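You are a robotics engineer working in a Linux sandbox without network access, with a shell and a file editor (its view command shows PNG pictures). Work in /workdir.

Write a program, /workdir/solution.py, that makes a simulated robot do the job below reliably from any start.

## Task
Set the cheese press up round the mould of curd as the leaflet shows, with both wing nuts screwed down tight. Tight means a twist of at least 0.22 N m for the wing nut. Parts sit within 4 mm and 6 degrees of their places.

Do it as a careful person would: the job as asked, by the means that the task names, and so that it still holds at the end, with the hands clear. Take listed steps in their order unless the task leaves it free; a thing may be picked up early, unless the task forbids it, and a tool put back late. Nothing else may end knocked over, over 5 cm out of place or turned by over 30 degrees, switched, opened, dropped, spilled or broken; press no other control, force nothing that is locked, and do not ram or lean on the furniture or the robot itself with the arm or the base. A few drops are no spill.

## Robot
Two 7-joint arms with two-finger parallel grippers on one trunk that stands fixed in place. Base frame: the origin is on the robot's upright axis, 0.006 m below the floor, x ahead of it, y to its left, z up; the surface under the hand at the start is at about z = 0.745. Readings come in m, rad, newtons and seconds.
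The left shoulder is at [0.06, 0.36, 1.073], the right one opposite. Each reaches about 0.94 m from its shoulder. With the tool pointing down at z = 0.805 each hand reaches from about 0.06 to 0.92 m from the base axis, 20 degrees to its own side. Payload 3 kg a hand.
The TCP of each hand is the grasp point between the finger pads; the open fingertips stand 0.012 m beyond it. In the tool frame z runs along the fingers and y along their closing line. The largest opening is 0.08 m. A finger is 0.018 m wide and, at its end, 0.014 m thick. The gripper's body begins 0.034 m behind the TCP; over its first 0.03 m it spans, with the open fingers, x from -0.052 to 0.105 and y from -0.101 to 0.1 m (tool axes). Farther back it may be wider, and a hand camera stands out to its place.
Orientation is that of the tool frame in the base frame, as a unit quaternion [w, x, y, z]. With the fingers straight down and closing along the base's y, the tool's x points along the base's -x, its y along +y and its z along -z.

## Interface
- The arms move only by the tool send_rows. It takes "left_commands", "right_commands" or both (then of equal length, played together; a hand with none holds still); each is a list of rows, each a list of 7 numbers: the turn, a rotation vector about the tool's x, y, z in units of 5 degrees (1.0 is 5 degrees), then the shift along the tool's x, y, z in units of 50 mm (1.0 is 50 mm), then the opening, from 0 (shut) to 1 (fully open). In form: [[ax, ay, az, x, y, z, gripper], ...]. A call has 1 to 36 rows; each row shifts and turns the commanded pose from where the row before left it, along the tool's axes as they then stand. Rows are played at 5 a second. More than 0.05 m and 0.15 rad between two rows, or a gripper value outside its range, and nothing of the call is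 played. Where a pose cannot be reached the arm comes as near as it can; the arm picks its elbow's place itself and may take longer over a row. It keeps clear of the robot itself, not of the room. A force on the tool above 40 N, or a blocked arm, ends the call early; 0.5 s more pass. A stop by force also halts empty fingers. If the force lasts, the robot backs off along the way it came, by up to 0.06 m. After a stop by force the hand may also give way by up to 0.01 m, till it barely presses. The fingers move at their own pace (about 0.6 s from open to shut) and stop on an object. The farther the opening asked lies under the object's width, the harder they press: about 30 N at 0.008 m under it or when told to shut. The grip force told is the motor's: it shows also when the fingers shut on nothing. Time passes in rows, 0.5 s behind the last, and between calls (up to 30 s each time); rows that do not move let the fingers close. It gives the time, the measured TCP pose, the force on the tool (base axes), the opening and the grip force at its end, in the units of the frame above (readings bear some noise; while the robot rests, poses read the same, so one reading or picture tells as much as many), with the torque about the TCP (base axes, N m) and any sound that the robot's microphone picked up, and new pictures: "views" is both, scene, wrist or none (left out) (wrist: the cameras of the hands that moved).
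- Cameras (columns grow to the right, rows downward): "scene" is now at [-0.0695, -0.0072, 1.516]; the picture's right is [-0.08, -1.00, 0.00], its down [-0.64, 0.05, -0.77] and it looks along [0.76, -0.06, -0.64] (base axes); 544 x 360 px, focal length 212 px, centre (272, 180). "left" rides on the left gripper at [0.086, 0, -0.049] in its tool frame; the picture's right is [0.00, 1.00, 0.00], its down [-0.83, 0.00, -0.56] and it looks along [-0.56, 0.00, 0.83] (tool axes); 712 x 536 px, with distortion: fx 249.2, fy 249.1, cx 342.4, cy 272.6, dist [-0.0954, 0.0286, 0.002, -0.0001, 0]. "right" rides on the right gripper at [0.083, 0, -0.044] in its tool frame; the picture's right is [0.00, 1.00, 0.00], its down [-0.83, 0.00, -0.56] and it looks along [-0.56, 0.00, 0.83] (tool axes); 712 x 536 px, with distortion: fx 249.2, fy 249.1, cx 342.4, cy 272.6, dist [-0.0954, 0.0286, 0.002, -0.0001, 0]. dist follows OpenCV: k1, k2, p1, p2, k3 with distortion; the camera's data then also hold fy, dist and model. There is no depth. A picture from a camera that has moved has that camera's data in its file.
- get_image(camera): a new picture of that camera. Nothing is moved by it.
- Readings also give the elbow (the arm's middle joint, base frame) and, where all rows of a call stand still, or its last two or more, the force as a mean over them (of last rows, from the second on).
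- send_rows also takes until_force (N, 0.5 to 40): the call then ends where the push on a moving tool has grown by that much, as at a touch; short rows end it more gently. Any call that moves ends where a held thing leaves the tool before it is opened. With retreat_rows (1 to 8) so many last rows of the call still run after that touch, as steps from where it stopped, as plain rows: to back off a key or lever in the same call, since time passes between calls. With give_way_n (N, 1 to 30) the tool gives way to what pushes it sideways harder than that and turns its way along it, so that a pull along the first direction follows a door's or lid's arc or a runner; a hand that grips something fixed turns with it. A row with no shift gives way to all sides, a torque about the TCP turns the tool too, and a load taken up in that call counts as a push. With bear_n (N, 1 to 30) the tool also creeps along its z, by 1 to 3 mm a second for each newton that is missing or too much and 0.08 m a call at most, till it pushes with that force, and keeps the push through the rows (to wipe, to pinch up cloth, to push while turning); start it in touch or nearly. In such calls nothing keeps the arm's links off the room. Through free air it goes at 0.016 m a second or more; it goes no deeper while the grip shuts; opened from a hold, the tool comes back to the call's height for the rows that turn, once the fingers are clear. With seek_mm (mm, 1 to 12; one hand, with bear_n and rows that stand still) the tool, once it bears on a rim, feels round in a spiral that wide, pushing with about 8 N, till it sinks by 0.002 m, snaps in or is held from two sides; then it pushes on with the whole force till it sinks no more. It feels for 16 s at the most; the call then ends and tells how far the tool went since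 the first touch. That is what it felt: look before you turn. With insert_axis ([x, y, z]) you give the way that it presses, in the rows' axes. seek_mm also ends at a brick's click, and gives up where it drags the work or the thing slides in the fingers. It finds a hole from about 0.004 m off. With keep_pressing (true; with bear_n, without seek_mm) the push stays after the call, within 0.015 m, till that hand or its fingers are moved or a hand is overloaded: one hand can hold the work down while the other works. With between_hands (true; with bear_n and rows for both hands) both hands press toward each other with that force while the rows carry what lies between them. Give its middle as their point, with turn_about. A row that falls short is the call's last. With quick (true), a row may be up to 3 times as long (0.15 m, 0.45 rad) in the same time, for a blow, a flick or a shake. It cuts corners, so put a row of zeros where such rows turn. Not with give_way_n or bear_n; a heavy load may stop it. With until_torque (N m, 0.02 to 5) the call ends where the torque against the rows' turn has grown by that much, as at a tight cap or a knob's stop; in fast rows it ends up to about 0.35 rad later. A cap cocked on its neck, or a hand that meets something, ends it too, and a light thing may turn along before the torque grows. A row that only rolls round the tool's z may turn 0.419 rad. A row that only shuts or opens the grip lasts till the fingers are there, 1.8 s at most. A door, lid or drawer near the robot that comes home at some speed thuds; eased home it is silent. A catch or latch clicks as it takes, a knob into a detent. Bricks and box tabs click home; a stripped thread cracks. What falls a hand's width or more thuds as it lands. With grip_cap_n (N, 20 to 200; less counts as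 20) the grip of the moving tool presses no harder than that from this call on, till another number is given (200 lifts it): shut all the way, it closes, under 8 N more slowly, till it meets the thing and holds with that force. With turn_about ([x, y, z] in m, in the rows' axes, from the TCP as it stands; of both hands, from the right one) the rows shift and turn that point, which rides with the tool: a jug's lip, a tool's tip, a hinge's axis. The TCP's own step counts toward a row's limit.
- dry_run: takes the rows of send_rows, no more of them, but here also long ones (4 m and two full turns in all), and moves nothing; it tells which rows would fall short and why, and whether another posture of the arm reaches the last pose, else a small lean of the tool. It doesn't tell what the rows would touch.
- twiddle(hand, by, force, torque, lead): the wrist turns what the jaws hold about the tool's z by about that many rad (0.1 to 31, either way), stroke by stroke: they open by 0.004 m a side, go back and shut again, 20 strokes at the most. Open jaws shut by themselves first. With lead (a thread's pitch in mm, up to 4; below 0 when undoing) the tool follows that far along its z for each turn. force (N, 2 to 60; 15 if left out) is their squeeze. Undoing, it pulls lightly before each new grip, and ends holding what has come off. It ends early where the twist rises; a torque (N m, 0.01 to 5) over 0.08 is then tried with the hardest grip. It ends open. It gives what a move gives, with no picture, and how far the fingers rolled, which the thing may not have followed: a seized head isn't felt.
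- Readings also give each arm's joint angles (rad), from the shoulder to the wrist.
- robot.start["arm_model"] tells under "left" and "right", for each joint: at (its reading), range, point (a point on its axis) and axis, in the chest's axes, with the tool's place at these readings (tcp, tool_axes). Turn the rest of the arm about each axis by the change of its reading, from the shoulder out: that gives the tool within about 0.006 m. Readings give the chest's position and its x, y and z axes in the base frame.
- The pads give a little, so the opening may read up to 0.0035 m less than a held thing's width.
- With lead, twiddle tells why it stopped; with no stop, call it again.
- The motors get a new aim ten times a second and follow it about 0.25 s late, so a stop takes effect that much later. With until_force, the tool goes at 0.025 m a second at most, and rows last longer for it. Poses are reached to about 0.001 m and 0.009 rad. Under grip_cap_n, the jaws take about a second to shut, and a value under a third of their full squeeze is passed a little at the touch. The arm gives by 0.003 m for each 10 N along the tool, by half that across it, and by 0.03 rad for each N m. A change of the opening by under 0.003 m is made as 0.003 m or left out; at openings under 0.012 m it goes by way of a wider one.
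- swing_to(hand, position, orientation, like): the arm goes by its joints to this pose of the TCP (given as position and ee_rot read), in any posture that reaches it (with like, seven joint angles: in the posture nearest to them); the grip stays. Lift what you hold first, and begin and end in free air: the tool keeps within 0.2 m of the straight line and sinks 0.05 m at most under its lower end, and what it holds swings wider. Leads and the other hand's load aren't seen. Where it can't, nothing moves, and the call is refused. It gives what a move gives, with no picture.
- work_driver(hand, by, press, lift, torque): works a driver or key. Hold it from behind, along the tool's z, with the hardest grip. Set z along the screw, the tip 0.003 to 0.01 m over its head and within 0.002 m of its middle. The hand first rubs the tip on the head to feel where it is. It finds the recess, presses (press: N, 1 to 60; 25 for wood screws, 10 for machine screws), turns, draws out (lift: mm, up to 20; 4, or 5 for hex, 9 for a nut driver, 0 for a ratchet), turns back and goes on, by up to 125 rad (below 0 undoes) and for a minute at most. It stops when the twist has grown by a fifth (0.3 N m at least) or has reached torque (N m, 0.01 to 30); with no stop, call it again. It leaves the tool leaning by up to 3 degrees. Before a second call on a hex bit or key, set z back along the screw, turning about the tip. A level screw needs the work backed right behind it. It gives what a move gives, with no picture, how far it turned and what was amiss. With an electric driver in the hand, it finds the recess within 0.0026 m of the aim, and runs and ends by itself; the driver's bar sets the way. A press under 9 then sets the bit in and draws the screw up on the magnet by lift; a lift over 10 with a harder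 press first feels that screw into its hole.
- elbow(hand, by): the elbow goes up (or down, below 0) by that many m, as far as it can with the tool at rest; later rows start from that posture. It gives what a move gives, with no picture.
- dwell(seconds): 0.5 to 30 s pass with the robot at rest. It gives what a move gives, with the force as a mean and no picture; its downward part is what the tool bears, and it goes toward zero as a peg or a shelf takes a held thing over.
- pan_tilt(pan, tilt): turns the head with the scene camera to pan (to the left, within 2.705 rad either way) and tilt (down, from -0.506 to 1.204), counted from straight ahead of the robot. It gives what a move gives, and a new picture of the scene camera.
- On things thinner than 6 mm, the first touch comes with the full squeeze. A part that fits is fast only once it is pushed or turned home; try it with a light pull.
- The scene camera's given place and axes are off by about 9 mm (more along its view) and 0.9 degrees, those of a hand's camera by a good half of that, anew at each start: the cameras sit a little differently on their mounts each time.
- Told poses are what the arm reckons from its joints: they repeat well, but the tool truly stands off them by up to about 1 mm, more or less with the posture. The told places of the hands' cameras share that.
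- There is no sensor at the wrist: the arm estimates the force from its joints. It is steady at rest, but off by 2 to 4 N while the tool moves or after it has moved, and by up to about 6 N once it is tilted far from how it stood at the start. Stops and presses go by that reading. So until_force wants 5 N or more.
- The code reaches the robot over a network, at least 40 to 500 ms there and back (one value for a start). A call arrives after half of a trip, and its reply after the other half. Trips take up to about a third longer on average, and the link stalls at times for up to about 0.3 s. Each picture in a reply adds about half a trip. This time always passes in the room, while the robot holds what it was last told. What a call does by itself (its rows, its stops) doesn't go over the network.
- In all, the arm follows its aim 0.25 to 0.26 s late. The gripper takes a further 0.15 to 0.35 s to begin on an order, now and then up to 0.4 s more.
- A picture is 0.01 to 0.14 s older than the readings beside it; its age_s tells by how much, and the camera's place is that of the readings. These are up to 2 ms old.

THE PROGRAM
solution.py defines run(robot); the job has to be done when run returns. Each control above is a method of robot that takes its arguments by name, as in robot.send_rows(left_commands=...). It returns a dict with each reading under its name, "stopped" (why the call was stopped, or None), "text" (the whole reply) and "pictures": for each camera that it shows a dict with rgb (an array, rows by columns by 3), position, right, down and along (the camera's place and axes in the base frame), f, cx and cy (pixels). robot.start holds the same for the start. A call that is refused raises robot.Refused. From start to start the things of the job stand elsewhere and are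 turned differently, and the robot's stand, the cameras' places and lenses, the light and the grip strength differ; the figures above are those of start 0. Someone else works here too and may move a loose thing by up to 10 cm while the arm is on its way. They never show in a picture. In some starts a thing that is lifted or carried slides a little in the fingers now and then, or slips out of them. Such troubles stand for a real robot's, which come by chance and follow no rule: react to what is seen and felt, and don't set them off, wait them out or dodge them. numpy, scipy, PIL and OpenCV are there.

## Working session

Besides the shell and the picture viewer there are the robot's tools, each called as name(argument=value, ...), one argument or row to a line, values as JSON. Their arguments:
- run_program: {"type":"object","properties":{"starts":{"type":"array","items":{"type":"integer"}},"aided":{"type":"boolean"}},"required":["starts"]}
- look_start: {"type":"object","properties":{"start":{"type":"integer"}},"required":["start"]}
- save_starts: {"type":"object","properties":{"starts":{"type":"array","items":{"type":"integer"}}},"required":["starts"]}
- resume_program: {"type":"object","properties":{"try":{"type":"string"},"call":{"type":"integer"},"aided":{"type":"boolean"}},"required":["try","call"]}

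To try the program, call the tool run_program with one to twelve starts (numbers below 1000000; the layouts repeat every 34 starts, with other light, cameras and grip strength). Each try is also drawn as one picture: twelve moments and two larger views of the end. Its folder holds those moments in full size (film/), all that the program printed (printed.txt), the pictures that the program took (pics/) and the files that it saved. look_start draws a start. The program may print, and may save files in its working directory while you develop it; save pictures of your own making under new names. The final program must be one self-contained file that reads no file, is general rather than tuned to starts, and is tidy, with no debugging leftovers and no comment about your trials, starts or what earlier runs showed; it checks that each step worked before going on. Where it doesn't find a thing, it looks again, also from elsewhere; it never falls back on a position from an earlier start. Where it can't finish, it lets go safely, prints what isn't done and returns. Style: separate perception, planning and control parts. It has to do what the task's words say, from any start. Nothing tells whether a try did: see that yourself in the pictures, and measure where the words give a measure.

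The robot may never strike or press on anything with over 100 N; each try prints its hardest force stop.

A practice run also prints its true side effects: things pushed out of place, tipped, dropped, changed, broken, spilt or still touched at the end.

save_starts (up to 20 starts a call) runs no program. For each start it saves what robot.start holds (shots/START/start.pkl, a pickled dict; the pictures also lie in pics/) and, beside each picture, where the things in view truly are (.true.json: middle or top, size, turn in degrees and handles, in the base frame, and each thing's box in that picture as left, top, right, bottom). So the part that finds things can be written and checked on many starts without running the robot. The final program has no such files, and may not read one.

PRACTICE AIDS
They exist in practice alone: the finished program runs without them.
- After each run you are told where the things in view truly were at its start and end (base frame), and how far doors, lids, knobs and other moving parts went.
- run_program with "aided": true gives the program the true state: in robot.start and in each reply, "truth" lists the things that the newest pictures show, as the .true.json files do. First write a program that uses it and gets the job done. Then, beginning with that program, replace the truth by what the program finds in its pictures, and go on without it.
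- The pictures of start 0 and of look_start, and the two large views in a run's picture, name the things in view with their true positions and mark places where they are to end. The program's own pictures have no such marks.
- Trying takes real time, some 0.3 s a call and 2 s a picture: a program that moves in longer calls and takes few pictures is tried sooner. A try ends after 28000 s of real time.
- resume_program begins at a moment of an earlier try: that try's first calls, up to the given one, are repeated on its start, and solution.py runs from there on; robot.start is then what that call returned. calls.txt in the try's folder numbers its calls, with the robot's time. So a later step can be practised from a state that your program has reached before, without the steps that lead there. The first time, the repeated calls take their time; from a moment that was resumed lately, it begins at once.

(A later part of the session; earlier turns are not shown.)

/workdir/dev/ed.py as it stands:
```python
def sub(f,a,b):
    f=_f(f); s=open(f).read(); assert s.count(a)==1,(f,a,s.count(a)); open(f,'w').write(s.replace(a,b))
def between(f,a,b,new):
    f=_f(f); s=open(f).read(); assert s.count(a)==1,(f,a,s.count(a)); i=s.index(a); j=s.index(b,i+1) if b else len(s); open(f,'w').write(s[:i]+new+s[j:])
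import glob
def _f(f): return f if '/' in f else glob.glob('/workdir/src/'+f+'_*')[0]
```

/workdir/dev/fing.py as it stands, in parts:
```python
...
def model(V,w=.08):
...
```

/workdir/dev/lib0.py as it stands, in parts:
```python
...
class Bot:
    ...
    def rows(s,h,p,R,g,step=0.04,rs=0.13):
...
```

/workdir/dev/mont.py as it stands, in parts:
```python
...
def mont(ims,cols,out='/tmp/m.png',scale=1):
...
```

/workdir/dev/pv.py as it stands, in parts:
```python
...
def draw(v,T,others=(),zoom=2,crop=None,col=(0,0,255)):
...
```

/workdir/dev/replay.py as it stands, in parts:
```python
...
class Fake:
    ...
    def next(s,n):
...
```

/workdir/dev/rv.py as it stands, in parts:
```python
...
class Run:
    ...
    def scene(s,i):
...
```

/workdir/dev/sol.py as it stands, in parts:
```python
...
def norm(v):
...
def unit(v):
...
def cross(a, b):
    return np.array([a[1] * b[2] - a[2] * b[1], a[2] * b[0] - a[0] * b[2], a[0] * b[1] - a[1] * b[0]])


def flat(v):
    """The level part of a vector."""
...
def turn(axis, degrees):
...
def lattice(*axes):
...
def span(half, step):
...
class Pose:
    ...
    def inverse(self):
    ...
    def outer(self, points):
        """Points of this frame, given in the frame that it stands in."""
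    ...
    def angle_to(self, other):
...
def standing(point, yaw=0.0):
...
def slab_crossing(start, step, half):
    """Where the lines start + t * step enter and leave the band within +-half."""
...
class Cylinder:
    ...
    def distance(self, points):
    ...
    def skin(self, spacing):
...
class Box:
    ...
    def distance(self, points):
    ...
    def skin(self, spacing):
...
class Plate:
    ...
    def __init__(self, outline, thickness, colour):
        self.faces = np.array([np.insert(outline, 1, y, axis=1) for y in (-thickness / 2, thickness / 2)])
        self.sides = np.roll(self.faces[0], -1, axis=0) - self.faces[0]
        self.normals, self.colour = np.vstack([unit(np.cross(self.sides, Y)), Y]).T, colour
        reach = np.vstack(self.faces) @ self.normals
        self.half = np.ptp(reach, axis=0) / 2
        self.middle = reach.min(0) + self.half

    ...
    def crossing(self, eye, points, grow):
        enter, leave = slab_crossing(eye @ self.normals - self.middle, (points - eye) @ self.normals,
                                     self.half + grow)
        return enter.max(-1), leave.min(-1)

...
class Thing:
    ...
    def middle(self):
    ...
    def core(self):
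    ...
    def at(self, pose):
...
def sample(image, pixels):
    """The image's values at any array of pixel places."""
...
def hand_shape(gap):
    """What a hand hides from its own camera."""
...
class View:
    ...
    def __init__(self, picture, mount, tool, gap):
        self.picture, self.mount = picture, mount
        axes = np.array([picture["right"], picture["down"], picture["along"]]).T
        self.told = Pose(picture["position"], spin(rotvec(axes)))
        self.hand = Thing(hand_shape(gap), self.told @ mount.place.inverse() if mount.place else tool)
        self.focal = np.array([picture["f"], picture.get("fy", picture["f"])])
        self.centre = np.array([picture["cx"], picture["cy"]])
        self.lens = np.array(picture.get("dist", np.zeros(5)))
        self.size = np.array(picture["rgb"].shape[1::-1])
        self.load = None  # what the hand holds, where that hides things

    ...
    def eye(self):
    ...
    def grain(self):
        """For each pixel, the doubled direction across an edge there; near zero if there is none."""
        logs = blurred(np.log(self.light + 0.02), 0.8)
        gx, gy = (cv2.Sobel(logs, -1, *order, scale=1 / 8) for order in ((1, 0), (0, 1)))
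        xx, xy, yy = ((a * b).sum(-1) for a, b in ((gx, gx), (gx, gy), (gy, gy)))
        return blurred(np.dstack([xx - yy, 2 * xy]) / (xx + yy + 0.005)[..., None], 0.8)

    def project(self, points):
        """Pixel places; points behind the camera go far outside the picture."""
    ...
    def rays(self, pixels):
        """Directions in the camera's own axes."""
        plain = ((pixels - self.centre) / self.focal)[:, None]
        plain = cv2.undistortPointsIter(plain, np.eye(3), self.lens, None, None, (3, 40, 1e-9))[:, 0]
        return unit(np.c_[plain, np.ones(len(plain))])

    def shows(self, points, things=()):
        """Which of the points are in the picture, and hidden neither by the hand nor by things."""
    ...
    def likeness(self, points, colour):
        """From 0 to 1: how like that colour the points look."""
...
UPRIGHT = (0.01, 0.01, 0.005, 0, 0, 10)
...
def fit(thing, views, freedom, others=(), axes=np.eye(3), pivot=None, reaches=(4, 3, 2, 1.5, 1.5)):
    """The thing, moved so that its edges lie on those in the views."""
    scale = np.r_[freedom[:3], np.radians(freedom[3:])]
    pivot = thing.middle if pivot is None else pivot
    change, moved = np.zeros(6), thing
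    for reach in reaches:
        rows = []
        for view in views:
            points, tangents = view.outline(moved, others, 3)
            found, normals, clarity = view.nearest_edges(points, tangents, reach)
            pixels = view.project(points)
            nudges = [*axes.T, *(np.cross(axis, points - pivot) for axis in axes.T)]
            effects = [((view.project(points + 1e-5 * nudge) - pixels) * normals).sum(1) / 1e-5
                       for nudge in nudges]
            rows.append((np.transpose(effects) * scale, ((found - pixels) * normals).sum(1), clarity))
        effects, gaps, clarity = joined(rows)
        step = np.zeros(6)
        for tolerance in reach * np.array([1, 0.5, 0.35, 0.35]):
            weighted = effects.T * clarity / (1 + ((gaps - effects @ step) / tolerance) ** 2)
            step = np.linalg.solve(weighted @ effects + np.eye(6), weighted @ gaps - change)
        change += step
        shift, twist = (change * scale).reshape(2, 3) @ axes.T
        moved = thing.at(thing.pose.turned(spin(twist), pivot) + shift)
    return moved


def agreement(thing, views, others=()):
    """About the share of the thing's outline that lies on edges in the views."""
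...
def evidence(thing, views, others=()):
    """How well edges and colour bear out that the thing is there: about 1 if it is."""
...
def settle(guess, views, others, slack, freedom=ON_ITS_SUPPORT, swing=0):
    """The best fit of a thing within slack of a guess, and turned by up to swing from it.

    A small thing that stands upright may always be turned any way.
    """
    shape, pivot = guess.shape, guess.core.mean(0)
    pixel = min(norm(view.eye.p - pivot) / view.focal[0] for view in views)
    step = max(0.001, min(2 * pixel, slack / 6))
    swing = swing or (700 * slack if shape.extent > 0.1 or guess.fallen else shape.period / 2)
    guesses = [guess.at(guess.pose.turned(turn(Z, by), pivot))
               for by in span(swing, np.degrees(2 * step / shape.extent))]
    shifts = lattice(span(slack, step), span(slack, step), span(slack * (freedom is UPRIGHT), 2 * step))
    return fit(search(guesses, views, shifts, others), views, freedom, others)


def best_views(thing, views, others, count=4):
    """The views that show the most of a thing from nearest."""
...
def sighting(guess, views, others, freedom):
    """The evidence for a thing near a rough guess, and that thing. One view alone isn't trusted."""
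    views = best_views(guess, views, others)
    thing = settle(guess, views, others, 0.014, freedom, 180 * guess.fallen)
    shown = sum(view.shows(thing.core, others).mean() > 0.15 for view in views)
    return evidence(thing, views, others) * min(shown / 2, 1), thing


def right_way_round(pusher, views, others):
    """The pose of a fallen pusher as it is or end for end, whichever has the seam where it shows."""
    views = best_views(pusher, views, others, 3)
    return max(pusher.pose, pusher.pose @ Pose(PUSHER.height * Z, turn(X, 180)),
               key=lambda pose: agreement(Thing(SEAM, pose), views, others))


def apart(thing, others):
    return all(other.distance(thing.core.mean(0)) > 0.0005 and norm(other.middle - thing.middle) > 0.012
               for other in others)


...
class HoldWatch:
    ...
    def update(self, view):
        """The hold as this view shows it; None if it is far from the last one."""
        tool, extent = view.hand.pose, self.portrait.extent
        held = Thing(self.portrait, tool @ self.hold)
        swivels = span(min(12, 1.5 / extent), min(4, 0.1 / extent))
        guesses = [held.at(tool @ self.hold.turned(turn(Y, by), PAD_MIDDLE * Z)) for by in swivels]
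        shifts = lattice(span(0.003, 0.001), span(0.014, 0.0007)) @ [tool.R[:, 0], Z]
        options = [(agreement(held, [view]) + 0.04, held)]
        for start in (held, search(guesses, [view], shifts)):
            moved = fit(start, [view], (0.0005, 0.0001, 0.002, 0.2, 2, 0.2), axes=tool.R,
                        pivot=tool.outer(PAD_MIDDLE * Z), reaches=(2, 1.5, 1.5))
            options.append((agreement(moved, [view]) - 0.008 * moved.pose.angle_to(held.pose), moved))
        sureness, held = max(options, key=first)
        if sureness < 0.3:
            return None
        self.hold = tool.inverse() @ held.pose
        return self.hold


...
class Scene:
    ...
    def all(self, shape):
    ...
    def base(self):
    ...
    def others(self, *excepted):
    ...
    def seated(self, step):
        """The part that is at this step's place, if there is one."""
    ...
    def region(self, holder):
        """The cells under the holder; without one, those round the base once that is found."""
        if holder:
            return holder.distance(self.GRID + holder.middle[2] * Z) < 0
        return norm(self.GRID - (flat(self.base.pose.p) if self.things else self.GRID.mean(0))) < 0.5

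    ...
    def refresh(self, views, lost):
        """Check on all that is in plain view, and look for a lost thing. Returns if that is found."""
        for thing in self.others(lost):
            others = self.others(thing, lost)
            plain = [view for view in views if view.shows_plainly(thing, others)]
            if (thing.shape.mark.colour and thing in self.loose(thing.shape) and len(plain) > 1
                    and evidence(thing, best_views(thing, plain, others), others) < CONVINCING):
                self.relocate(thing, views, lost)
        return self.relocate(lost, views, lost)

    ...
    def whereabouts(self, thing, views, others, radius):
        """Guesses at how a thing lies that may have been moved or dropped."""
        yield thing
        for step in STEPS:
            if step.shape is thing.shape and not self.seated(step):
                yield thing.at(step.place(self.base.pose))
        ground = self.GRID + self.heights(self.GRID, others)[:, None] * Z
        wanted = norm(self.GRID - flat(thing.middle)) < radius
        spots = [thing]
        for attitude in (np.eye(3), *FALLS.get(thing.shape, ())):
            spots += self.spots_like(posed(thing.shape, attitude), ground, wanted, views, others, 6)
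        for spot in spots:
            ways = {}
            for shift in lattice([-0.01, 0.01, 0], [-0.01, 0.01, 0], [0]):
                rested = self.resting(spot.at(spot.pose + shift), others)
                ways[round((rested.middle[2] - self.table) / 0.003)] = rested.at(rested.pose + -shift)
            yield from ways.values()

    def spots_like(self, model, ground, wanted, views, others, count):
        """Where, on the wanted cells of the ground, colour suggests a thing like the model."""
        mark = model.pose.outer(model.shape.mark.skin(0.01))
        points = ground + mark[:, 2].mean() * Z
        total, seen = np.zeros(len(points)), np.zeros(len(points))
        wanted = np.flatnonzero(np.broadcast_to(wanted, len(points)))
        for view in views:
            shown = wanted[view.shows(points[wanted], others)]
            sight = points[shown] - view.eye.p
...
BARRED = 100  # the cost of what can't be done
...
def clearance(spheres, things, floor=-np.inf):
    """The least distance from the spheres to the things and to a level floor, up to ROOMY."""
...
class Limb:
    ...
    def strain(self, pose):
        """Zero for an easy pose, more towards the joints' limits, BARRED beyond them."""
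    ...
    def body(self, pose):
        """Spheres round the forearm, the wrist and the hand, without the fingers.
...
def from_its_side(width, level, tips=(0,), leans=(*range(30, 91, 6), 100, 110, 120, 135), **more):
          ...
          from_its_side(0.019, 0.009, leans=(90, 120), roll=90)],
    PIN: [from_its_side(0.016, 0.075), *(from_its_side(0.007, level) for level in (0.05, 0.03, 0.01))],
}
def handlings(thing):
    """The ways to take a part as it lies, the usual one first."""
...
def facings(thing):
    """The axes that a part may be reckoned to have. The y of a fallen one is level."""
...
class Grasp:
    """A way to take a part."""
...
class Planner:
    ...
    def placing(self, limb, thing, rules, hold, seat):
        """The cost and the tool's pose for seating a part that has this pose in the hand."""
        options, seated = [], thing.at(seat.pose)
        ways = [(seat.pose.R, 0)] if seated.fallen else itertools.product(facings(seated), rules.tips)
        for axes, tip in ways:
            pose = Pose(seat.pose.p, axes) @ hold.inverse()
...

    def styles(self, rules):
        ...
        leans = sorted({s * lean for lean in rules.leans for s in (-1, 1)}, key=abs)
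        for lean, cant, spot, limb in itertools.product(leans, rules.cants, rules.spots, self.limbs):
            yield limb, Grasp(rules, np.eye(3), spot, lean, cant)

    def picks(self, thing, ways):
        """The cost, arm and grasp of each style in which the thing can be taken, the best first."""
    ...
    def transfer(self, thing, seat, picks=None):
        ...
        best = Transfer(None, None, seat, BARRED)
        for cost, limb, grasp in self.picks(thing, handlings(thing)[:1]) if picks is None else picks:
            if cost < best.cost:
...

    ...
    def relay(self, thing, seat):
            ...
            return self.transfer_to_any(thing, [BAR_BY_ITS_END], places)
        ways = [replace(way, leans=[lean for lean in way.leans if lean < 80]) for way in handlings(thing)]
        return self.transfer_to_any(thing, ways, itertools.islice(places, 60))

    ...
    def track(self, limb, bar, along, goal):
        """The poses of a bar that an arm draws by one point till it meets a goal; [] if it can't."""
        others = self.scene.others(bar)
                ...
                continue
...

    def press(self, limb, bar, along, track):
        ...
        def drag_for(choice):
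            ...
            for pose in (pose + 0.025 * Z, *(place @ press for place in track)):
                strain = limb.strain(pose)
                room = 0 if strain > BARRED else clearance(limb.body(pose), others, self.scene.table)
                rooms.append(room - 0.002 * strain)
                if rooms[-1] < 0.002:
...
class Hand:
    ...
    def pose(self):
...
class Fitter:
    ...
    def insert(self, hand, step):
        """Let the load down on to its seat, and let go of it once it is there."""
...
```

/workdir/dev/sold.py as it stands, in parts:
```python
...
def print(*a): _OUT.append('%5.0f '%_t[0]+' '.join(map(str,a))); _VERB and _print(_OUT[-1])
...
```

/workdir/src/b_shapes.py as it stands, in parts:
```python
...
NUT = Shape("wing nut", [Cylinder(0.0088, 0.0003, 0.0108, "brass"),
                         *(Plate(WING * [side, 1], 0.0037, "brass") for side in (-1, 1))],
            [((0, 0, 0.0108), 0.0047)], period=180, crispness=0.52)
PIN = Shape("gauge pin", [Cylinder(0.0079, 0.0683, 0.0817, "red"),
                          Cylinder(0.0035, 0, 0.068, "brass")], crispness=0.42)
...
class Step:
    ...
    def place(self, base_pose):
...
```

View /tmp/m.png

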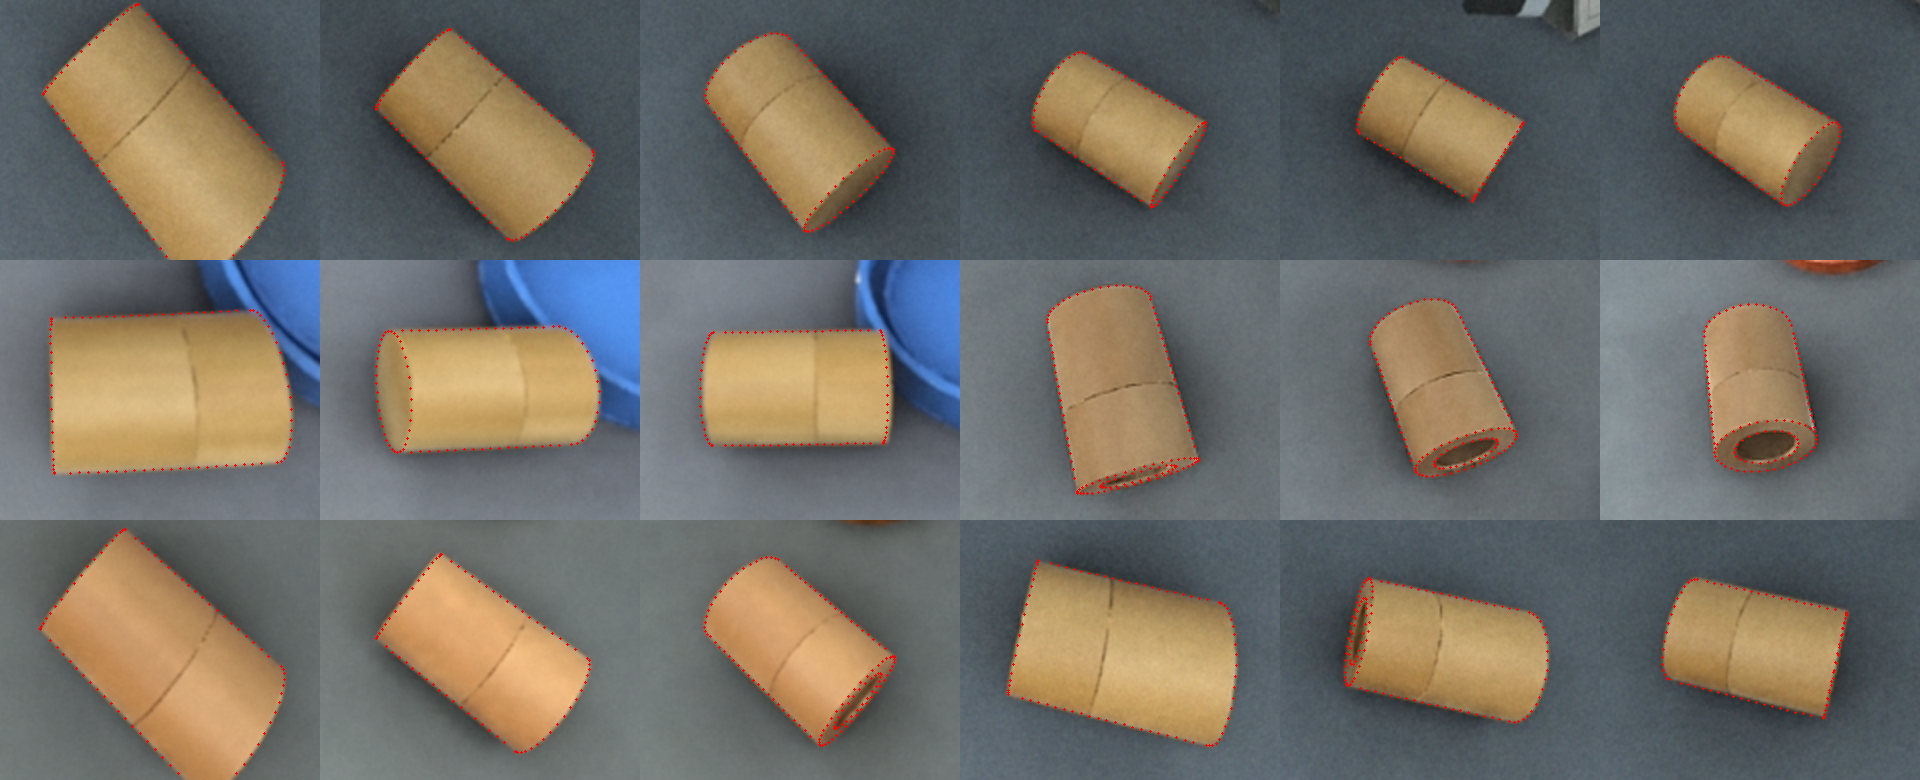

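```bash
cd /workdir/dev && python lint.py; python lint.py long; cat lint.py; cat suffix.py
```

```text
long 39 102 return np.array([a[1] * b[2] - a[2] * b[1], a[2] * b[0] - a[
long 234 106 self.faces = np.array([np.insert(outline, 1, y, axis=1) for 
long 245 101 enter, leave = slab_crossing(eye @ self.normals - self.middl
long 523 102 self.hand = Thing(hand_shape(gap), self.told @ mount.place.i
long 560 101 """For each pixel, the doubled direction across an edge ther
long 578 101 plain = cv2.undistortPointsIter(plain, np.eye(3), self.lens,
long 772 102 rows.append((np.transpose(effects) * scale, ((found - pixels
long 814 104 shifts = lattice(span(slack, step), span(slack, step), span(
long 835 101 """The pose of a fallen pusher as it is or end for end, whic
long 842 104 return all(other.distance(thing.core.mean(0)) > 0.0005 and n
long 878 102 options.append((agreement(moved, [view]) - 0.008 * moved.pos
long 995 101 return norm(self.GRID - (flat(self.base.pose.p) if self.thin
long 1012 102 """Check on all that is in plain view, and look for a lost t
long 1055 102 ways[round((rested.middle[2] - self.table) / 0.003)] = reste
long 1071 108 total[shown] += unexplained * view.likeness(points[shown], m
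long 1075 103 for yaw in np.arange(0, 180 if model.fallen else model.shape
long 1283 103 PIN: [from_its_side(0.016, 0.075), *(from_its_side(0.007, le
long 1389 102 ways = [(seat.pose.R, 0)] if seated.fallen else itertools.pr
long 1400 101 for lean, cant, spot, limb in itertools.product(leans, rules
long 1416 101 for cost, limb, grasp in self.picks(thing, handlings(thing)[
long 1476 106 ways = [replace(way, leans=[lean for lean in way.leans if le
long 1567 101 """The poses of a bar that an arm draws by one point till it
long 1603 101 room = 0 if strain > BARRED else clearance(limb.body(pose), 
"undefined names, unused top-level names / methods, long lines"
import ast,builtins,symtable,sys,re,build
def lint(src,full=True):
    top=symtable.symtable(src,'s','exec'); G={s.get_name() for s in top.get_symbols() if s.is_assigned() or s.is_imported() or s.is_namespace()}
    def walk(t):
        for s in t.get_symbols():
            n=s.get_name()
            if s.is_global() and s.is_referenced() and n not in G and not hasattr(builtins,n): print('UNDEFINED',n,'in',t.get_name(),t.get_lineno())
        for c in t.get_children(): walk(c)
    walk(top)
    if not full: return
    T=ast.parse(src); defs={n.name for n in ast.walk(T) if isinstance(n,(ast.FunctionDef,ast.ClassDef))}|G
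    for d in sorted(defs):
        if len(re.findall(r'\b'+d+r'\b',src))<2 and not d.startswith('__') and d!='run': print('unused',d)
    stored=defs|{n.attr for n in ast.walk(T) if isinstance(n,ast.Attribute) and isinstance(n.ctx,ast.Store)}|{n.id for c in ast.walk(T) if isinstance(c,ast.ClassDef) for b in c.body if isinstance(b,(ast.Assign,ast.AnnAssign)) for n in ast.walk(b) if isinstance(n,ast.Name)}
    import numpy as np,cv2,itertools,heapq; from scipy.spatial.transform import Rotation
    for n in ast.walk(T):
        if isinstance(n,ast.Attribute) and n.attr not in stored and not any(hasattr(m,n.attr) for m in (np,np.ndarray,np.linalg,np.random,np.random.Generator,cv2,itertools,heapq,Rotation,list,dict,str,set)) and n.attr not in('x','pt','queryIdx','trainIdx','knnMatch','detectAndCompute','start','Refused','get_image','equations','simplices','vertices'): print('ATTR?',n.attr,n.lineno)
    if 'long' in sys.argv:
        for i,l in enumerate(src.split('\n')):
            if len(l)>100: print('long',i+1,len(l),l.strip()[:60])
lint(build.source()); lint(open('sold.py').read(),False)


# ---------------- development logging ----------------
import pickle, time, traceback, functools, sys
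_LOG=[];_TRUTH={};_OUT=[];_t=[0]
_print=print
def print(*a): _OUT.append('%5.0f '%_t[0]+' '.join(map(str,a))); _VERB and _print(_OUT[-1])
_VERB=False
def _mm(v): return '('+' '.join('%.1f'%(1000*x) for x in v)+')'
def _tr(shape,p):
    n='cheese press base' if shape in (BASE,THREADS) else shape.name
    c=[t for t in _TRUTH.get('now',[]) if t['name']==n]
    if not c: return ''
    t=min(c,key=lambda t:norm(np.array(t['centre'])-p.p-shape.middle))
    if t['tilt']>3 or p.tilt>3: k=Thing(shape,p).skin; return ' TRUEERR~ %s yaw %s tilt %.0f/%s'%(_mm((k.min(0)+k.max(0))/2-t['centre']),t['yaw'],p.tilt,t['tilt'])
    return ' TRUEERR %s yaw %.1f tilt %s'%(_mm(p.p-[*t['centre'][:2],t['foot_top_z'][0]]),wrap(p.yaw-t['yaw'],shape.period) if shape.period else 0,t['tilt'])
class _Rec:
    def __init__(s,r): s.r=r; s.start=r.start; s.Refused=r.Refused; s.keep('start',{},r.start)
    def keep(s,n,k,r):
        r=dict(r); r['pictures']={c:{**{a:b for a,b in p.items() if a!='rgb'},'png':cv2.imencode('.png',p['rgb'])[1]} for c,p in r.get('pictures',{}).items()}; _LOG.append((n,k,r))
    def __getattr__(s,n):
        def f(**k):
            r=getattr(s.r,n)(**k); _TRUTH['calls']=_TRUTH.get('calls',0)+1; _VERB or s.keep(n,k,r); _t[0]=r.get('time_s',_t[0])
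            if n=='get_image': _TRUTH['now']=r.get('truth',[]); _TRUTH['n']=_TRUTH.get('n',-1)+1; r['pictures'][k['camera']]['n']=_TRUTH['n']
            else:
                t=[l for l in r['text'].split('\n') if l and not l.startswith(('left_','right_','chest','head','time_s','truth')) and 'joints allow' not in l and (n=='twiddle' or 'as much as was asked' not in l)]
                if t: print('   #',n,t)
            return r
        return f
def _wrap(cls,name,before=None,after=None):
    o=cls[name] if isinstance(cls,dict) else getattr(cls,name)
    def f(*a,**k):
        if before: before(*a,**k)
        r=o(*a,**k)
        if after: after(r,*a,**k)
        return r
    cls.__setitem__(name,f) if isinstance(cls,dict) else setattr(cls,name,f)
_STATES={};_RESUME=None;_BASECALL=0
_SH={s.name:s for s in [*globals().values(),*STANDS.values()] if isinstance(s,Shape)}
def _state(s): return dict(table=s.scene.table,bounds=s.scene.bounds,things=[(t.shape.name,t.pose.p,t.pose.R) for t in s.scene.things],hands=[(h.mount.error.p,h.mount.error.R,h.gap,h.mount.grey) for h in s.hands],places=[(h.mount.place.p,h.mount.place.R) for h in s.hands],tight=s.tight,readings=[{k:v for k,v in h.reading.items() if k.startswith(h.name)} for h in s.hands],start={k:s.robot.start[k] for k in ('chest position','chest axes','arm_model')})
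def _restore(s,d):
    s.scene.table,s.scene.bounds=d['table'],d['bounds']; s.scene.things=[Thing(_SH[n],Pose(p,R)) for n,p,R in d['things']]; s.tight=d['tight']
    for h,q in zip(s.hands,d.get('places',())): h.mount.place=Pose(*q)
    for h,(p,R,g,y),r in zip(s.hands,d['hands'],d['readings']): h.mount.grey=y; h.mount.error=Pose(p,R); h.gap=g; h.reading=r
def _mark(what):
    def f(s,st=STEPS[-2]):
        n=_TRUTH.get('calls',0)+_BASECALL; _STATES[n]=_state(s); print('==',what,st.shape.name,st.x,'call',n)
    return f
_wrap(Fitter,'install',_mark('install'))
_wrap(Fitter,'tighten',_mark('tighten'))
_wrap(Fitter,'take',lambda s,t,p:print(' take','RL'[p.limb.side>0],p.grasp.spot,p.grasp.rules.level,p.grasp.rules.roll,'tilt %.0f>%.0f'%(t.pose.tilt,p.seat.pose.tilt),'lean',p.grasp.lean,'cost %.1f'%p.cost,'twist %.0f'%twist_of(p.grasp.on(t))))
_wrap(Fitter,'slide',lambda s,d:print(' slide',d.bar.shape.name,'RL'[d.limb.side>0],'at %.0f'%(1000*d.press.p[0]),_mm(d.track[-1].p-d.track[0].p),'turn %.0f'%wrap(d.track[-1].yaw-d.track[0].yaw),'cost %.1f'%d.cost,'lean %.0f'%(180-d.press.tilt)))
_wrap(Scene,'relocate',lambda s,t,*a:setattr(t,'_p',t.pose),lambda r,s,t,*a:(t is a[-1] or norm(t._p.p-t.pose.p)>.001) and print('  relocate',t.shape.name,[v.picture['n'] for v in a[0][::len(a[0])-1 or 1]],r,_mm(t.pose.p-t._p.p),'%.0f° tilt %.0f'%(wrap(t.pose.yaw-t._p.yaw,t.shape.period or 360),t.pose.tilt),_tr(t.shape,t.pose)))
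_wrap(Fitter,'measure',None,lambda r,s,t,v,*a,**k:print('  measure',t.shape.name,[x.picture['n'] for x in v],_mm(r.p-t.pose.p),'%.1f°'%wrap(r.yaw-t.pose.yaw),'ev %.2f'%evidence(t.at(r),v,s.scene.others(t,*(h.load for h in s.hands))),_tr(t.shape,r)))
def _mh(w,h,v):
    T=v.hand.pose; r=w.hold; sh=_SH[w.portrait.name]; print('  hold',[v.picture['n']],_mm(r.outer(sh.middle)-h.outer(sh.middle)),'%.1f°'%np.degrees(rotvec(r.R@h.R.T))[1],'ag %.2f>%.2f'%(agreement(Thing(w.portrait,T@h),[v]),agreement(Thing(w.portrait,T@r),[v])),_tr(sh,T@r))
_wrap(HoldWatch,'__init__',None,lambda r,w,sh,h,v:_mh(w,h,v))
_wrap(HoldWatch,'update',lambda w,v:setattr(w,'_h',w.hold),lambda r,w,v:_mh(w,w._h,v))
_VIEWS=[];_F=[]
_wrap(Fitter,'__init__',None,lambda r,s,*a:_F.append(s))
_wrap(Hand,'look',None,lambda v,h:_VIEWS.append(dict(hand=h.name,tool=(h.pose.p,h.pose.R),gap=h.width,load=h.load and (h.load.shape.name,h.hold.p,h.hold.R),things=[(t.shape.name,t.pose.p,t.pose.R) for t in _F[-1].scene.things])))
_wrap(Hand,'feel',None,lambda r,h,g,*a,**k:r and print('  touch',_mm(h.pose.p-g.p),h.reading[h.name+'_wrist_force']))
_wrap(Hand,'set_gap',None,lambda r,h,g,**k:g==0 and print('  shut',h.width,h.reading[h.name+'_gripper_force']))
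_wrap(Hand,'home_in',None,lambda r,h,g,*a:print('  homed',_mm(h.pose.p-g.p),np.degrees(rotvec(h.pose.R@g.R.T)).round(2)))
_wrap(Fitter,'enter',None,lambda r,s,h,seat,o:print('  entered',r,_mm(h.load.pose.p-seat.pose.p-seat.entry*Z),'lean %.1f'%h.load.pose.tilt))
_wrap(Fitter,'lower',None,lambda r,s,h,seat:print('  lowered',r,_mm(h.load.pose.p-seat.pose.p)))
_wrap(Hand,'squeeze',None,lambda r,h,f:print('  squeeze %.2f'%r))
_wrap(Fitter,'screw_down',lambda s,n,t:print(' screw_down',_mm(n.pose.p),t))
def _nuts(): T=_F[-1].scene.table; return [(t['name'][:3],round(1000*(t['foot_top_z'][0]-T),1),t['yaw'],t['tilt']) for t in _TRUTH.get('now',[]) if t['name'] in ('wing nut','top bar')]
_wrap(Hand,'screw',lambda h,t:print('  screw %.1f'%(1000*t),h.name,'at %.1f'%(1000*((h.pose@h.hold).p[2]-_F[-1].scene.table)),_nuts()))
_run=run
def _resuming(d):
    def survey(s): _restore(s,d)
    Fitter.survey=survey
def run(robot):
    rec=_Rec(robot); t0=time.time()
    if _RESUME: d=pickle.loads(_RESUME); _resuming(d); rec.start={**rec.start,**d['start']}
    try: _run(rec)
    except Exception: print(traceback.format_exc()[-900:])
    print('real %.0f s, cpu %.0f s'%(time.time()-t0,time.process_time()))
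    if not _VERB:
        pickle.dump(_LOG,open('log.pkl','wb')); open('log.txt','w').write('\n'.join(_OUT)+'\n')
        pickle.dump(dict(states=_STATES,views=_VIEWS,resume=_RESUME,greys={h.name:h.mount.grey for h in _F[-1].hands},mounts={h.name:(h.mount.error.p,h.mount.error.R) for h in _F[-1].hands}),open('states.pkl','wb'))
```

```bash
cd /workdir/dev && python - <<'E'
from ed import *
sub('a','''    return np.array([a[1] * b[2] - a[2] * b[1], a[2] * b[0] - a[0] * b[2], a[0] * b[1] - a[1] * b[0]])''',
'''    (ax, ay, az), (bx, by, bz) = a, b
    return np.array([ay * bz - az * by, az * bx - ax * bz, ax * by - ay * bx])''')
sub('a','''        self.faces = np.array([np.insert(outline, 1, y, axis=1) for y in (-thickness / 2, thickness / 2)])''',
'''        self.faces = np.array([np.insert(outline, 1, s * thickness / 2, axis=1) for s in (-1, 1)])''')
sub('a','''        enter, leave = slab_crossing(eye @ self.normals - self.middle, (points - eye) @ self.normals,
                                     self.half + grow)''','''        enter, leave = slab_crossing(eye @ self.normals - self.middle,
                                     (points - eye) @ self.normals, self.half + grow)''')
sub('c','''        self.hand = Thing(hand_shape(gap), self.told @ mount.place.inverse() if mount.place else tool)''',
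'''        self.hand = Thing(hand_shape(gap),
                          self.told @ mount.place.inverse() if mount.place else tool)''')
sub('c','"""For each pixel, the doubled direction across an edge there; near zero if there is none."""','"""For each pixel, the doubled direction across an edge there; near zero with no edge."""')
sub('c','''        plain = cv2.undistortPointsIter(plain, np.eye(3), self.lens, None, None, (3, 40, 1e-9))[:, 0]
        return unit(np.c_[plain, np.ones(len(plain))])''','''        plain = cv2.undistortPointsIter(plain, np.eye(3), self.lens, None, None, (3, 40, 1e-9))
        return unit(np.c_[plain[:, 0], np.ones(len(plain))])''')
sub('c','''            rows.append((np.transpose(effects) * scale, ((found - pixels) * normals).sum(1), clarity))''',
'''            gaps = ((found - pixels) * normals).sum(1)
            rows.append((np.transpose(effects) * scale, gaps, clarity))''')
sub('d','''    shifts = lattice(span(slack, step), span(slack, step), span(slack * (freedom is UPRIGHT), 2 * step))''',
'''    rises = span(slack, 2 * step) if freedom is UPRIGHT else [0]
    shifts = lattice(span(slack, step), span(slack, step), rises)''')
sub('d','"""The pose of a fallen pusher as it is or end for end, whichever has the seam where it shows."""','"""A fallen pusher\'s pose as it is or end for end, whichever has the seam where it shows."""')
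sub('d','''    return all(other.distance(thing.core.mean(0)) > 0.0005 and norm(other.middle - thing.middle) > 0.012
               for other in others)''','''    return all(other.distance(thing.core.mean(0)) > 0.0005
               and norm(other.middle - thing.middle) > 0.012 for other in others)''')
sub('d','''            options.append((agreement(moved, [view]) - 0.008 * moved.pose.angle_to(held.pose), moved))''',
'''            doubt = 0.008 * moved.pose.angle_to(held.pose)
            options.append((agreement(moved, [view]) - doubt, moved))''')
sub('d','''        return norm(self.GRID - (flat(self.base.pose.p) if self.things else self.GRID.mean(0))) < 0.5''',
'''        middle = flat(self.base.pose.p) if self.things else self.GRID.mean(0)
        return norm(self.GRID - middle) < 0.5''')
sub('d','"""Check on all that is in plain view, and look for a lost thing. Returns if that is found."""','"""Check on all in plain view, and look for a lost thing. Returns whether that is found."""')
sub('d','''                ways[round((rested.middle[2] - self.table) / 0.003)] = rested.at(rested.pose + -shift)''',
'''                height = rested.middle[2] - self.table
                ways[round(height / 0.003)] = rested.at(rested.pose + -shift)''')
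between('d','    def spots_like(self',None,'''    def colour_map(self, shape, points, height, views, others):
        """How much the points, that high over the ground, have the colour of a shape."""
        total, seen = np.zeros(len(points)), np.zeros(len(points))
        for view in views:
            shown = view.shows(points, others)
            sight = points[shown] - view.eye.p
            behind = points[shown] - sight * height / np.minimum(sight[:, 2:], -0.01)
            like = view.likeness(points[shown], shape.mark.colour).clip(0, 0.6)
            if shape is NUT:  # brass may have much the same tint as wood
                like *= sample(view.oddness, view.project(points[shown]))
            total[shown] += like * np.where(view.shows(behind, others), 1, 0.5)
            seen[shown] += 1
        return total / (seen + 0.5)

    def spots_like(self, model, ground, wanted, views, others, count):
        """Where, on the wanted cells of the ground, colour suggests a thing like the model."""
        mark = model.pose.outer(model.shape.mark.skin(0.01))
        height, like = mark[:, 2].mean(), np.zeros((len(self.XS), len(self.YS)), np.float32)
        like[wanted.reshape(like.shape)] = self.colour_map(
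            model.shape, ground[wanted] + height * Z, height, views, others)
        half, found = int(norm(mark[:, :2]).max() / self.CELL) + 6, []
        period = 180 if model.fallen else model.shape.period or 1
        for yaw in np.arange(0, period, min(30, 180 / half)):
            corners = (mark @ turn(Z, yaw).T)[:, 1::-1] / self.CELL + half
            inside = np.zeros((2 * half + 1, 2 * half + 1), np.float32)
            cv2.fillConvexPoly(inside, cv2.convexHull(np.round(corners).astype(np.int32)), 1)
            around = cv2.dilate(inside, np.ones((7, 7))) - inside
            score = cv2.filter2D(like, -1, inside / inside.sum() - 0.7 * around / around.sum())
            peaks = np.flatnonzero((score == cv2.dilate(score, np.ones((7, 7)))) & (score > 0.015))
            found += [(score.flat[i], ground[i], yaw) for i in peaks]
        chosen = []
        for _, point, yaw in sorted(found, key=first, reverse=True):
            if len(chosen) < count and all(norm(point - pose.p) > 0.02 for pose in chosen):
                chosen.append(standing(point, yaw))
        return [model.at(pose @ model.pose) for pose in chosen]


''')
sub('e','''    PIN: [from_its_side(0.016, 0.075), *(from_its_side(0.007, level) for level in (0.05, 0.03, 0.01))],''',
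'''    PIN: [from_its_side(0.016, 0.075),
          *(from_its_side(0.007, level) for level in (0.05, 0.03, 0.01))],''')
sub('e','''        ways = [(seat.pose.R, 0)] if seated.fallen else itertools.product(facings(seated), rules.tips)
        for axes, tip in ways:''','''        ways = ([seat.pose.R], [0]) if seated.fallen else (facings(seated), rules.tips)
        for axes, tip in itertools.product(*ways):''')
sub('e','''        for lean, cant, spot, limb in itertools.product(leans, rules.cants, rules.spots, self.limbs):
            yield limb, Grasp(rules, np.eye(3), spot, lean, cant)''','''        for lean, cant, spot in itertools.product(leans, rules.cants, rules.spots):
            for limb in self.limbs:
                yield limb, Grasp(rules, np.eye(3), spot, lean, cant)''')
sub('e','''        for cost, limb, grasp in self.picks(thing, handlings(thing)[:1]) if picks is None else picks:''',
'''        for cost, limb, grasp in picks or self.picks(thing, handlings(thing)[:1]):''')
sub('e','''        ways = [replace(way, leans=[lean for lean in way.leans if lean < 80]) for way in handlings(thing)]''',
'''        ways = [replace(way, leans=[lean for lean in way.leans if lean < 80])
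                for way in handlings(thing)]''')
sub('e','"""The poses of a bar that an arm draws by one point till it meets a goal; [] if it can\'t."""','"""The poses of a bar that an arm draws by one point till it meets a goal; or none."""')
sub('e','''                strain = limb.strain(pose)
                room = 0 if strain > BARRED else clearance(limb.body(pose), others, self.scene.table)
''','''                strain, room = limb.strain(pose), 0
                if strain <= BARRED:
                    room = clearance(limb.body(pose), others, self.scene.table)
''')
E
python lint.py long; timeout 500 python t7.py 025_start20 025_start21 2>&1 | tail -5 | cut -c1-400; python reloc.py 6 10
```

```text
start20 43s [] bas 96(21) lea 98(0) boa 105(56) tra 115(3) mou 104(15) bar 101(81) bar 107(30) dis 107(32) blo 93(24) pin 119(10) spr 111 115(0) was 114 114(12) nut 124 115(21)
start21 42s [] bas 99(17) lea 108(0) boa 107(54) tra 109(1) mou 56!(11) bar 106(34) bar 106(31) dis 100(18) blo 98(16) pin 109(4) spr 110 108(0) was 116 115(8) nut 113 113(24)
022_start9 90 pusher block True moved [-11.46  39.87 -58.67] tilt 90 head 18 ['pusher block'] 7s
022_start9 90 pusher block True moved [-11.2   39.6  -58.53] tilt 90 head 19 [] 10s
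025_start28 94 press base True moved [-0.27 -0.09  0.  ] tilt 0 head 0 [] 7s
025_start28 94 press base True moved [ 0.42 -0.8   0.  ] tilt 0 head 0 [] 8s
```

```bash
cd /workdir/dev && cat t7.py; cat > /tmp/a.py <<'E'
import sys; sys.path.insert(0,'/workdir/dev')
from rv import *
R=Run('025_start21'); V=[R.view(i) for i in range(10)]
n=next(i for i in range(60) if len(R.D['views'][i]['things'])>15); print(n)
sc=R.scene(n); t=sc.all(S.MOULD)[0]; oth=sc.others(t)
for v in V: print(v.picture['n'],v.h,'%.2f %.2f'%(S.agreement(t,[v],oth),S.evidence(t,[v],oth)),v.shows(t.core,oth).mean().round(2),S.norm(v.eye.p-t.middle).round(2),np.median(S.sample(v.tints,v.project(t.core))-v.grey,0))
B=S.best_views(t,V,oth); print([v.picture['n'] for v in B])
mont([draw(v,[t],oth,3,crop=(150,130)) for v in B],4)
E
python /tmp/a.py
```

```text
"whole survey on the views of real runs"
from rv import *
o0=S.sighting
def sg(g,*a): f=o0(g,*a); log.append(f); return f
S.sighting=sg
for r in sys.argv[1:]:
    R=Run(r); V=[R.view(i) for i in range(10)]; T=[t for v in V for t in v.truth] or R.view(14).things; sc=S.Scene(.74); log=[]; t0=time.time()
    k=next(i for i in range(10,40) if S.norm(R.view(i).hand.pose.p[2]-.74)<.3) if 0 else next(i for i in range(10,40) if R.D['views'][i]['tool'][0][2]<1.05)
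    miss=sc.take_stock(S.LARGE_THINGS,V); miss+=sc.take_stock(S.FITTINGS,[R.view(i) for i in range(k,k+3)],sc.all(S.BOARD)[0]); o=f'{r[4:]} {time.time()-t0:.0f}s {miss}'
    for sh,_,_ in S.LARGE_THINGS+S.FITTINGS:
        e=lambda t:min(S.norm((t.pose.p-x.pose.p)[:2]) for x in of(T,sh) or [t])*(sh is not S.LEAFLET)
        L=[f for f in log if f[1].shape is sh]; o+=' %s'%sh.name.split()[-1][:3]+''.join(' %d'%(100*q)+('@%d'%i)*(i>1)+'!'*int(e(t)>.004) for i,(q,t) in enumerate(L) if t in sc.things)+'(%d)'%(100*max([0]+[q for q,t in L if e(t)>.012]))
    print(o,flush=True)
23
0 left 0.58 0.74 1.0 0.48 [0.51 0.07 0.12]
1 left 0.61 0.75 1.0 0.38 [0.26 0.1  0.23]
2 left 0.70 0.83 1.0 0.37 [0.19 0.12 0.31]
3 left 0.57 0.71 1.0 0.39 [0.4  0.08 0.16]
4 left 0.46 0.57 1.0 0.43 [0.48 0.07 0.13]
5 right 0.53 0.70 1.0 0.74 [0.53 0.04 0.07]
6 right 0.00 0.00 0.0 0.64 [0.49 0.28 0.45]
7 right 0.60 0.79 0.06 0.65 [-0.52  0.06  0.04]
8 right 0.66 0.86 1.0 0.54 [0.48 0.05 0.09]
9 right 0.64 0.84 1.0 0.53 [0.41 0.05 0.09]
[4, 3, 1, 2]
```

View /tmp/m.png

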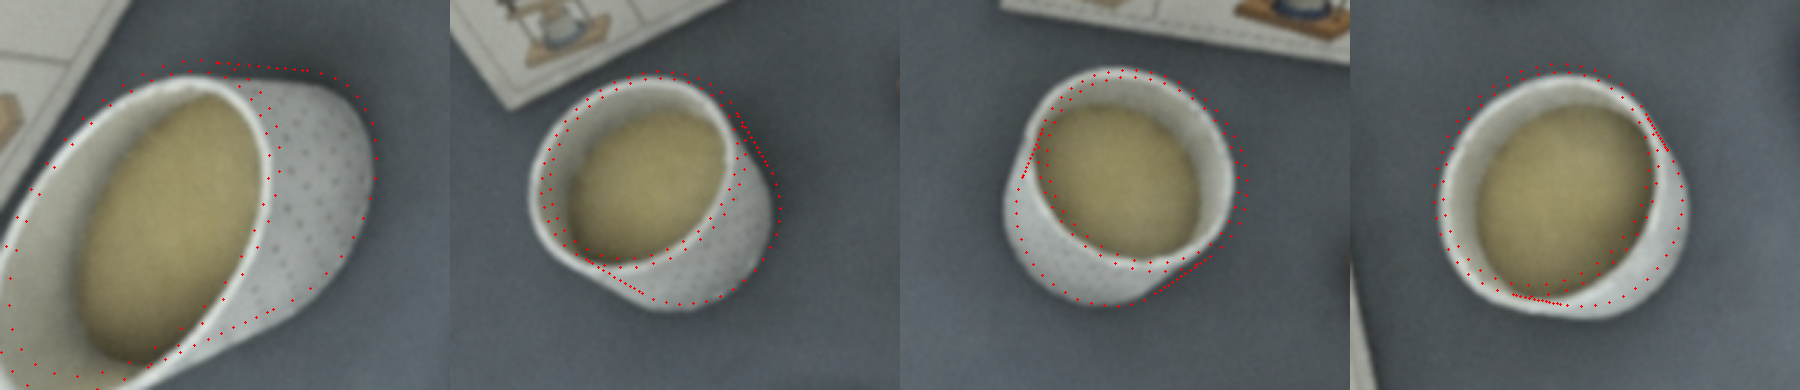

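```bash
cd /workdir/dev && python - <<'E'
from ed import *
sub('d','''    thing = settle(guess, views, others, 0.014, freedom, 180 * guess.fallen)
''','''    thing = settle(guess, views, others, 0.014, freedom, 180 * guess.fallen)
    if 0.3 < evidence(thing, views, others) < 0.9:
        thing = settle(thing, views, others, 0.014, freedom)
''')
E
python lint.py long; (timeout 500 python t7.py 025_start21 025_start22 025_start23 025_start24 025_start25 025_start26 > /tmp/o1 2>&1 &); timeout 500 python t7.py 025_start27 025_start28 025_start29 025_start30 025_start31 025_start20 2>&1 | cut -c1-400; sleep 20; cat /tmp/o1
```

```text
start27 51s [] bas 96(24) lea 96(0) boa 105(60) tra 112(0) mou 101(15) bar 105(59) bar 109(38) dis 97(23) blo 93(20) pin 107(5) spr 114 112(0) was 114 114(14) nut 107 105(35)
start28 46s [] bas 96(28) lea 93(0) boa 100(41) tra 116(1) mou 102@2(16) bar 104(65) bar 108(30) dis 101(34) blo 104(34) pin 98(15) spr 118 120(0) was 115 115(13) nut 109 117(23)
start29 48s [] bas 98(39) lea 106(0) boa 103(42) tra 114(2) mou 101(9) bar 106(60) bar 111@8(42) dis 101(26) blo 100(25) pin 114(5) spr 113 107(0) was 113 115(17) nut 107 121(25)
start30 44s [] bas 94(16) lea 105@3(0) boa 95(55) tra 115(0) mou 100(18) bar 102(44) bar 109@10(28) dis 104(24) blo 106(44) pin 107(17) spr 102 114(0) was 111 110(10) nut 113 111(13)
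start31 48s [] bas 100@8(23) lea 108(0) boa 97(68) tra 109(6) mou 109(19) bar 105(56) bar 105(32) dis 93(21) blo 101(18) pin 104(12) spr 113 109(0) was 110 112(20) nut 115 119(17)
start20 44s [] bas 96(21) lea 98(0) boa 105(64) tra 115(3) mou 104(15) bar 101(81) bar 107(30) dis 107(32) blo 93(24) pin 119(10) spr 111 115(0) was 114 114(12) nut 124 115(21)
start21 49s [] bas 99(17) lea 108@8(0) boa 107(43) tra 109(1) mou 100(11) bar 106(29) bar 106(32) dis 100(18) blo 98(16) pin 109(4) spr 110 108(0) was 116 115(8) nut 113 113(24)
start22 46s [] bas 100(26) lea 100@10(0) boa 102(41) tra 112(0) mou 101(13) bar 107@5(70) bar 108(34) dis 103(28) blo 100(22) pin 107(13) spr 94 103(0) was 117 115(16) nut 118 118(23)
start23 43s [] bas 100(15) lea 107(0) boa 98(51) tra 109(2) mou 104(20) bar 109@4(28) bar 107(28) dis 102(19) blo 102(25) pin 123(13) spr 113 115(0) was 116 113(14) nut 109 103(17)
start24 45s [] bas 98(17) lea 97(0) boa 89(45) tra 114(2) mou 104@4(13) bar 106(64) bar 101(29) dis 104(18) blo 99(24) pin 113(10) spr 111 116(0) was 116 116(13) nut 119 121(13)
start25 45s [] bas 94(20) lea 92(0) boa 108(38) tra 112(0) mou 103(13) bar 98@2(59) bar 108(37) dis 99(41) blo 102(14) pin 115(7) spr 114 111(0) was 116 115(17) nut 119@2 111@4(28)
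start26 45s [] bas 93(29) lea 102(0) boa 103(49) tra 110(0) mou 103(19) bar 109(47) bar 103(55) dis 99(27) blo 90(46) pin 105(12) spr 116 117(0) was 117 117(15) nut 123 114(29)
```

```bash
cd /workdir/dev && python lint.py long; python build.py; cp -r ../src ../data/src_026; wc -l ../solution.py
```

```text
2353 ../solution.py
```

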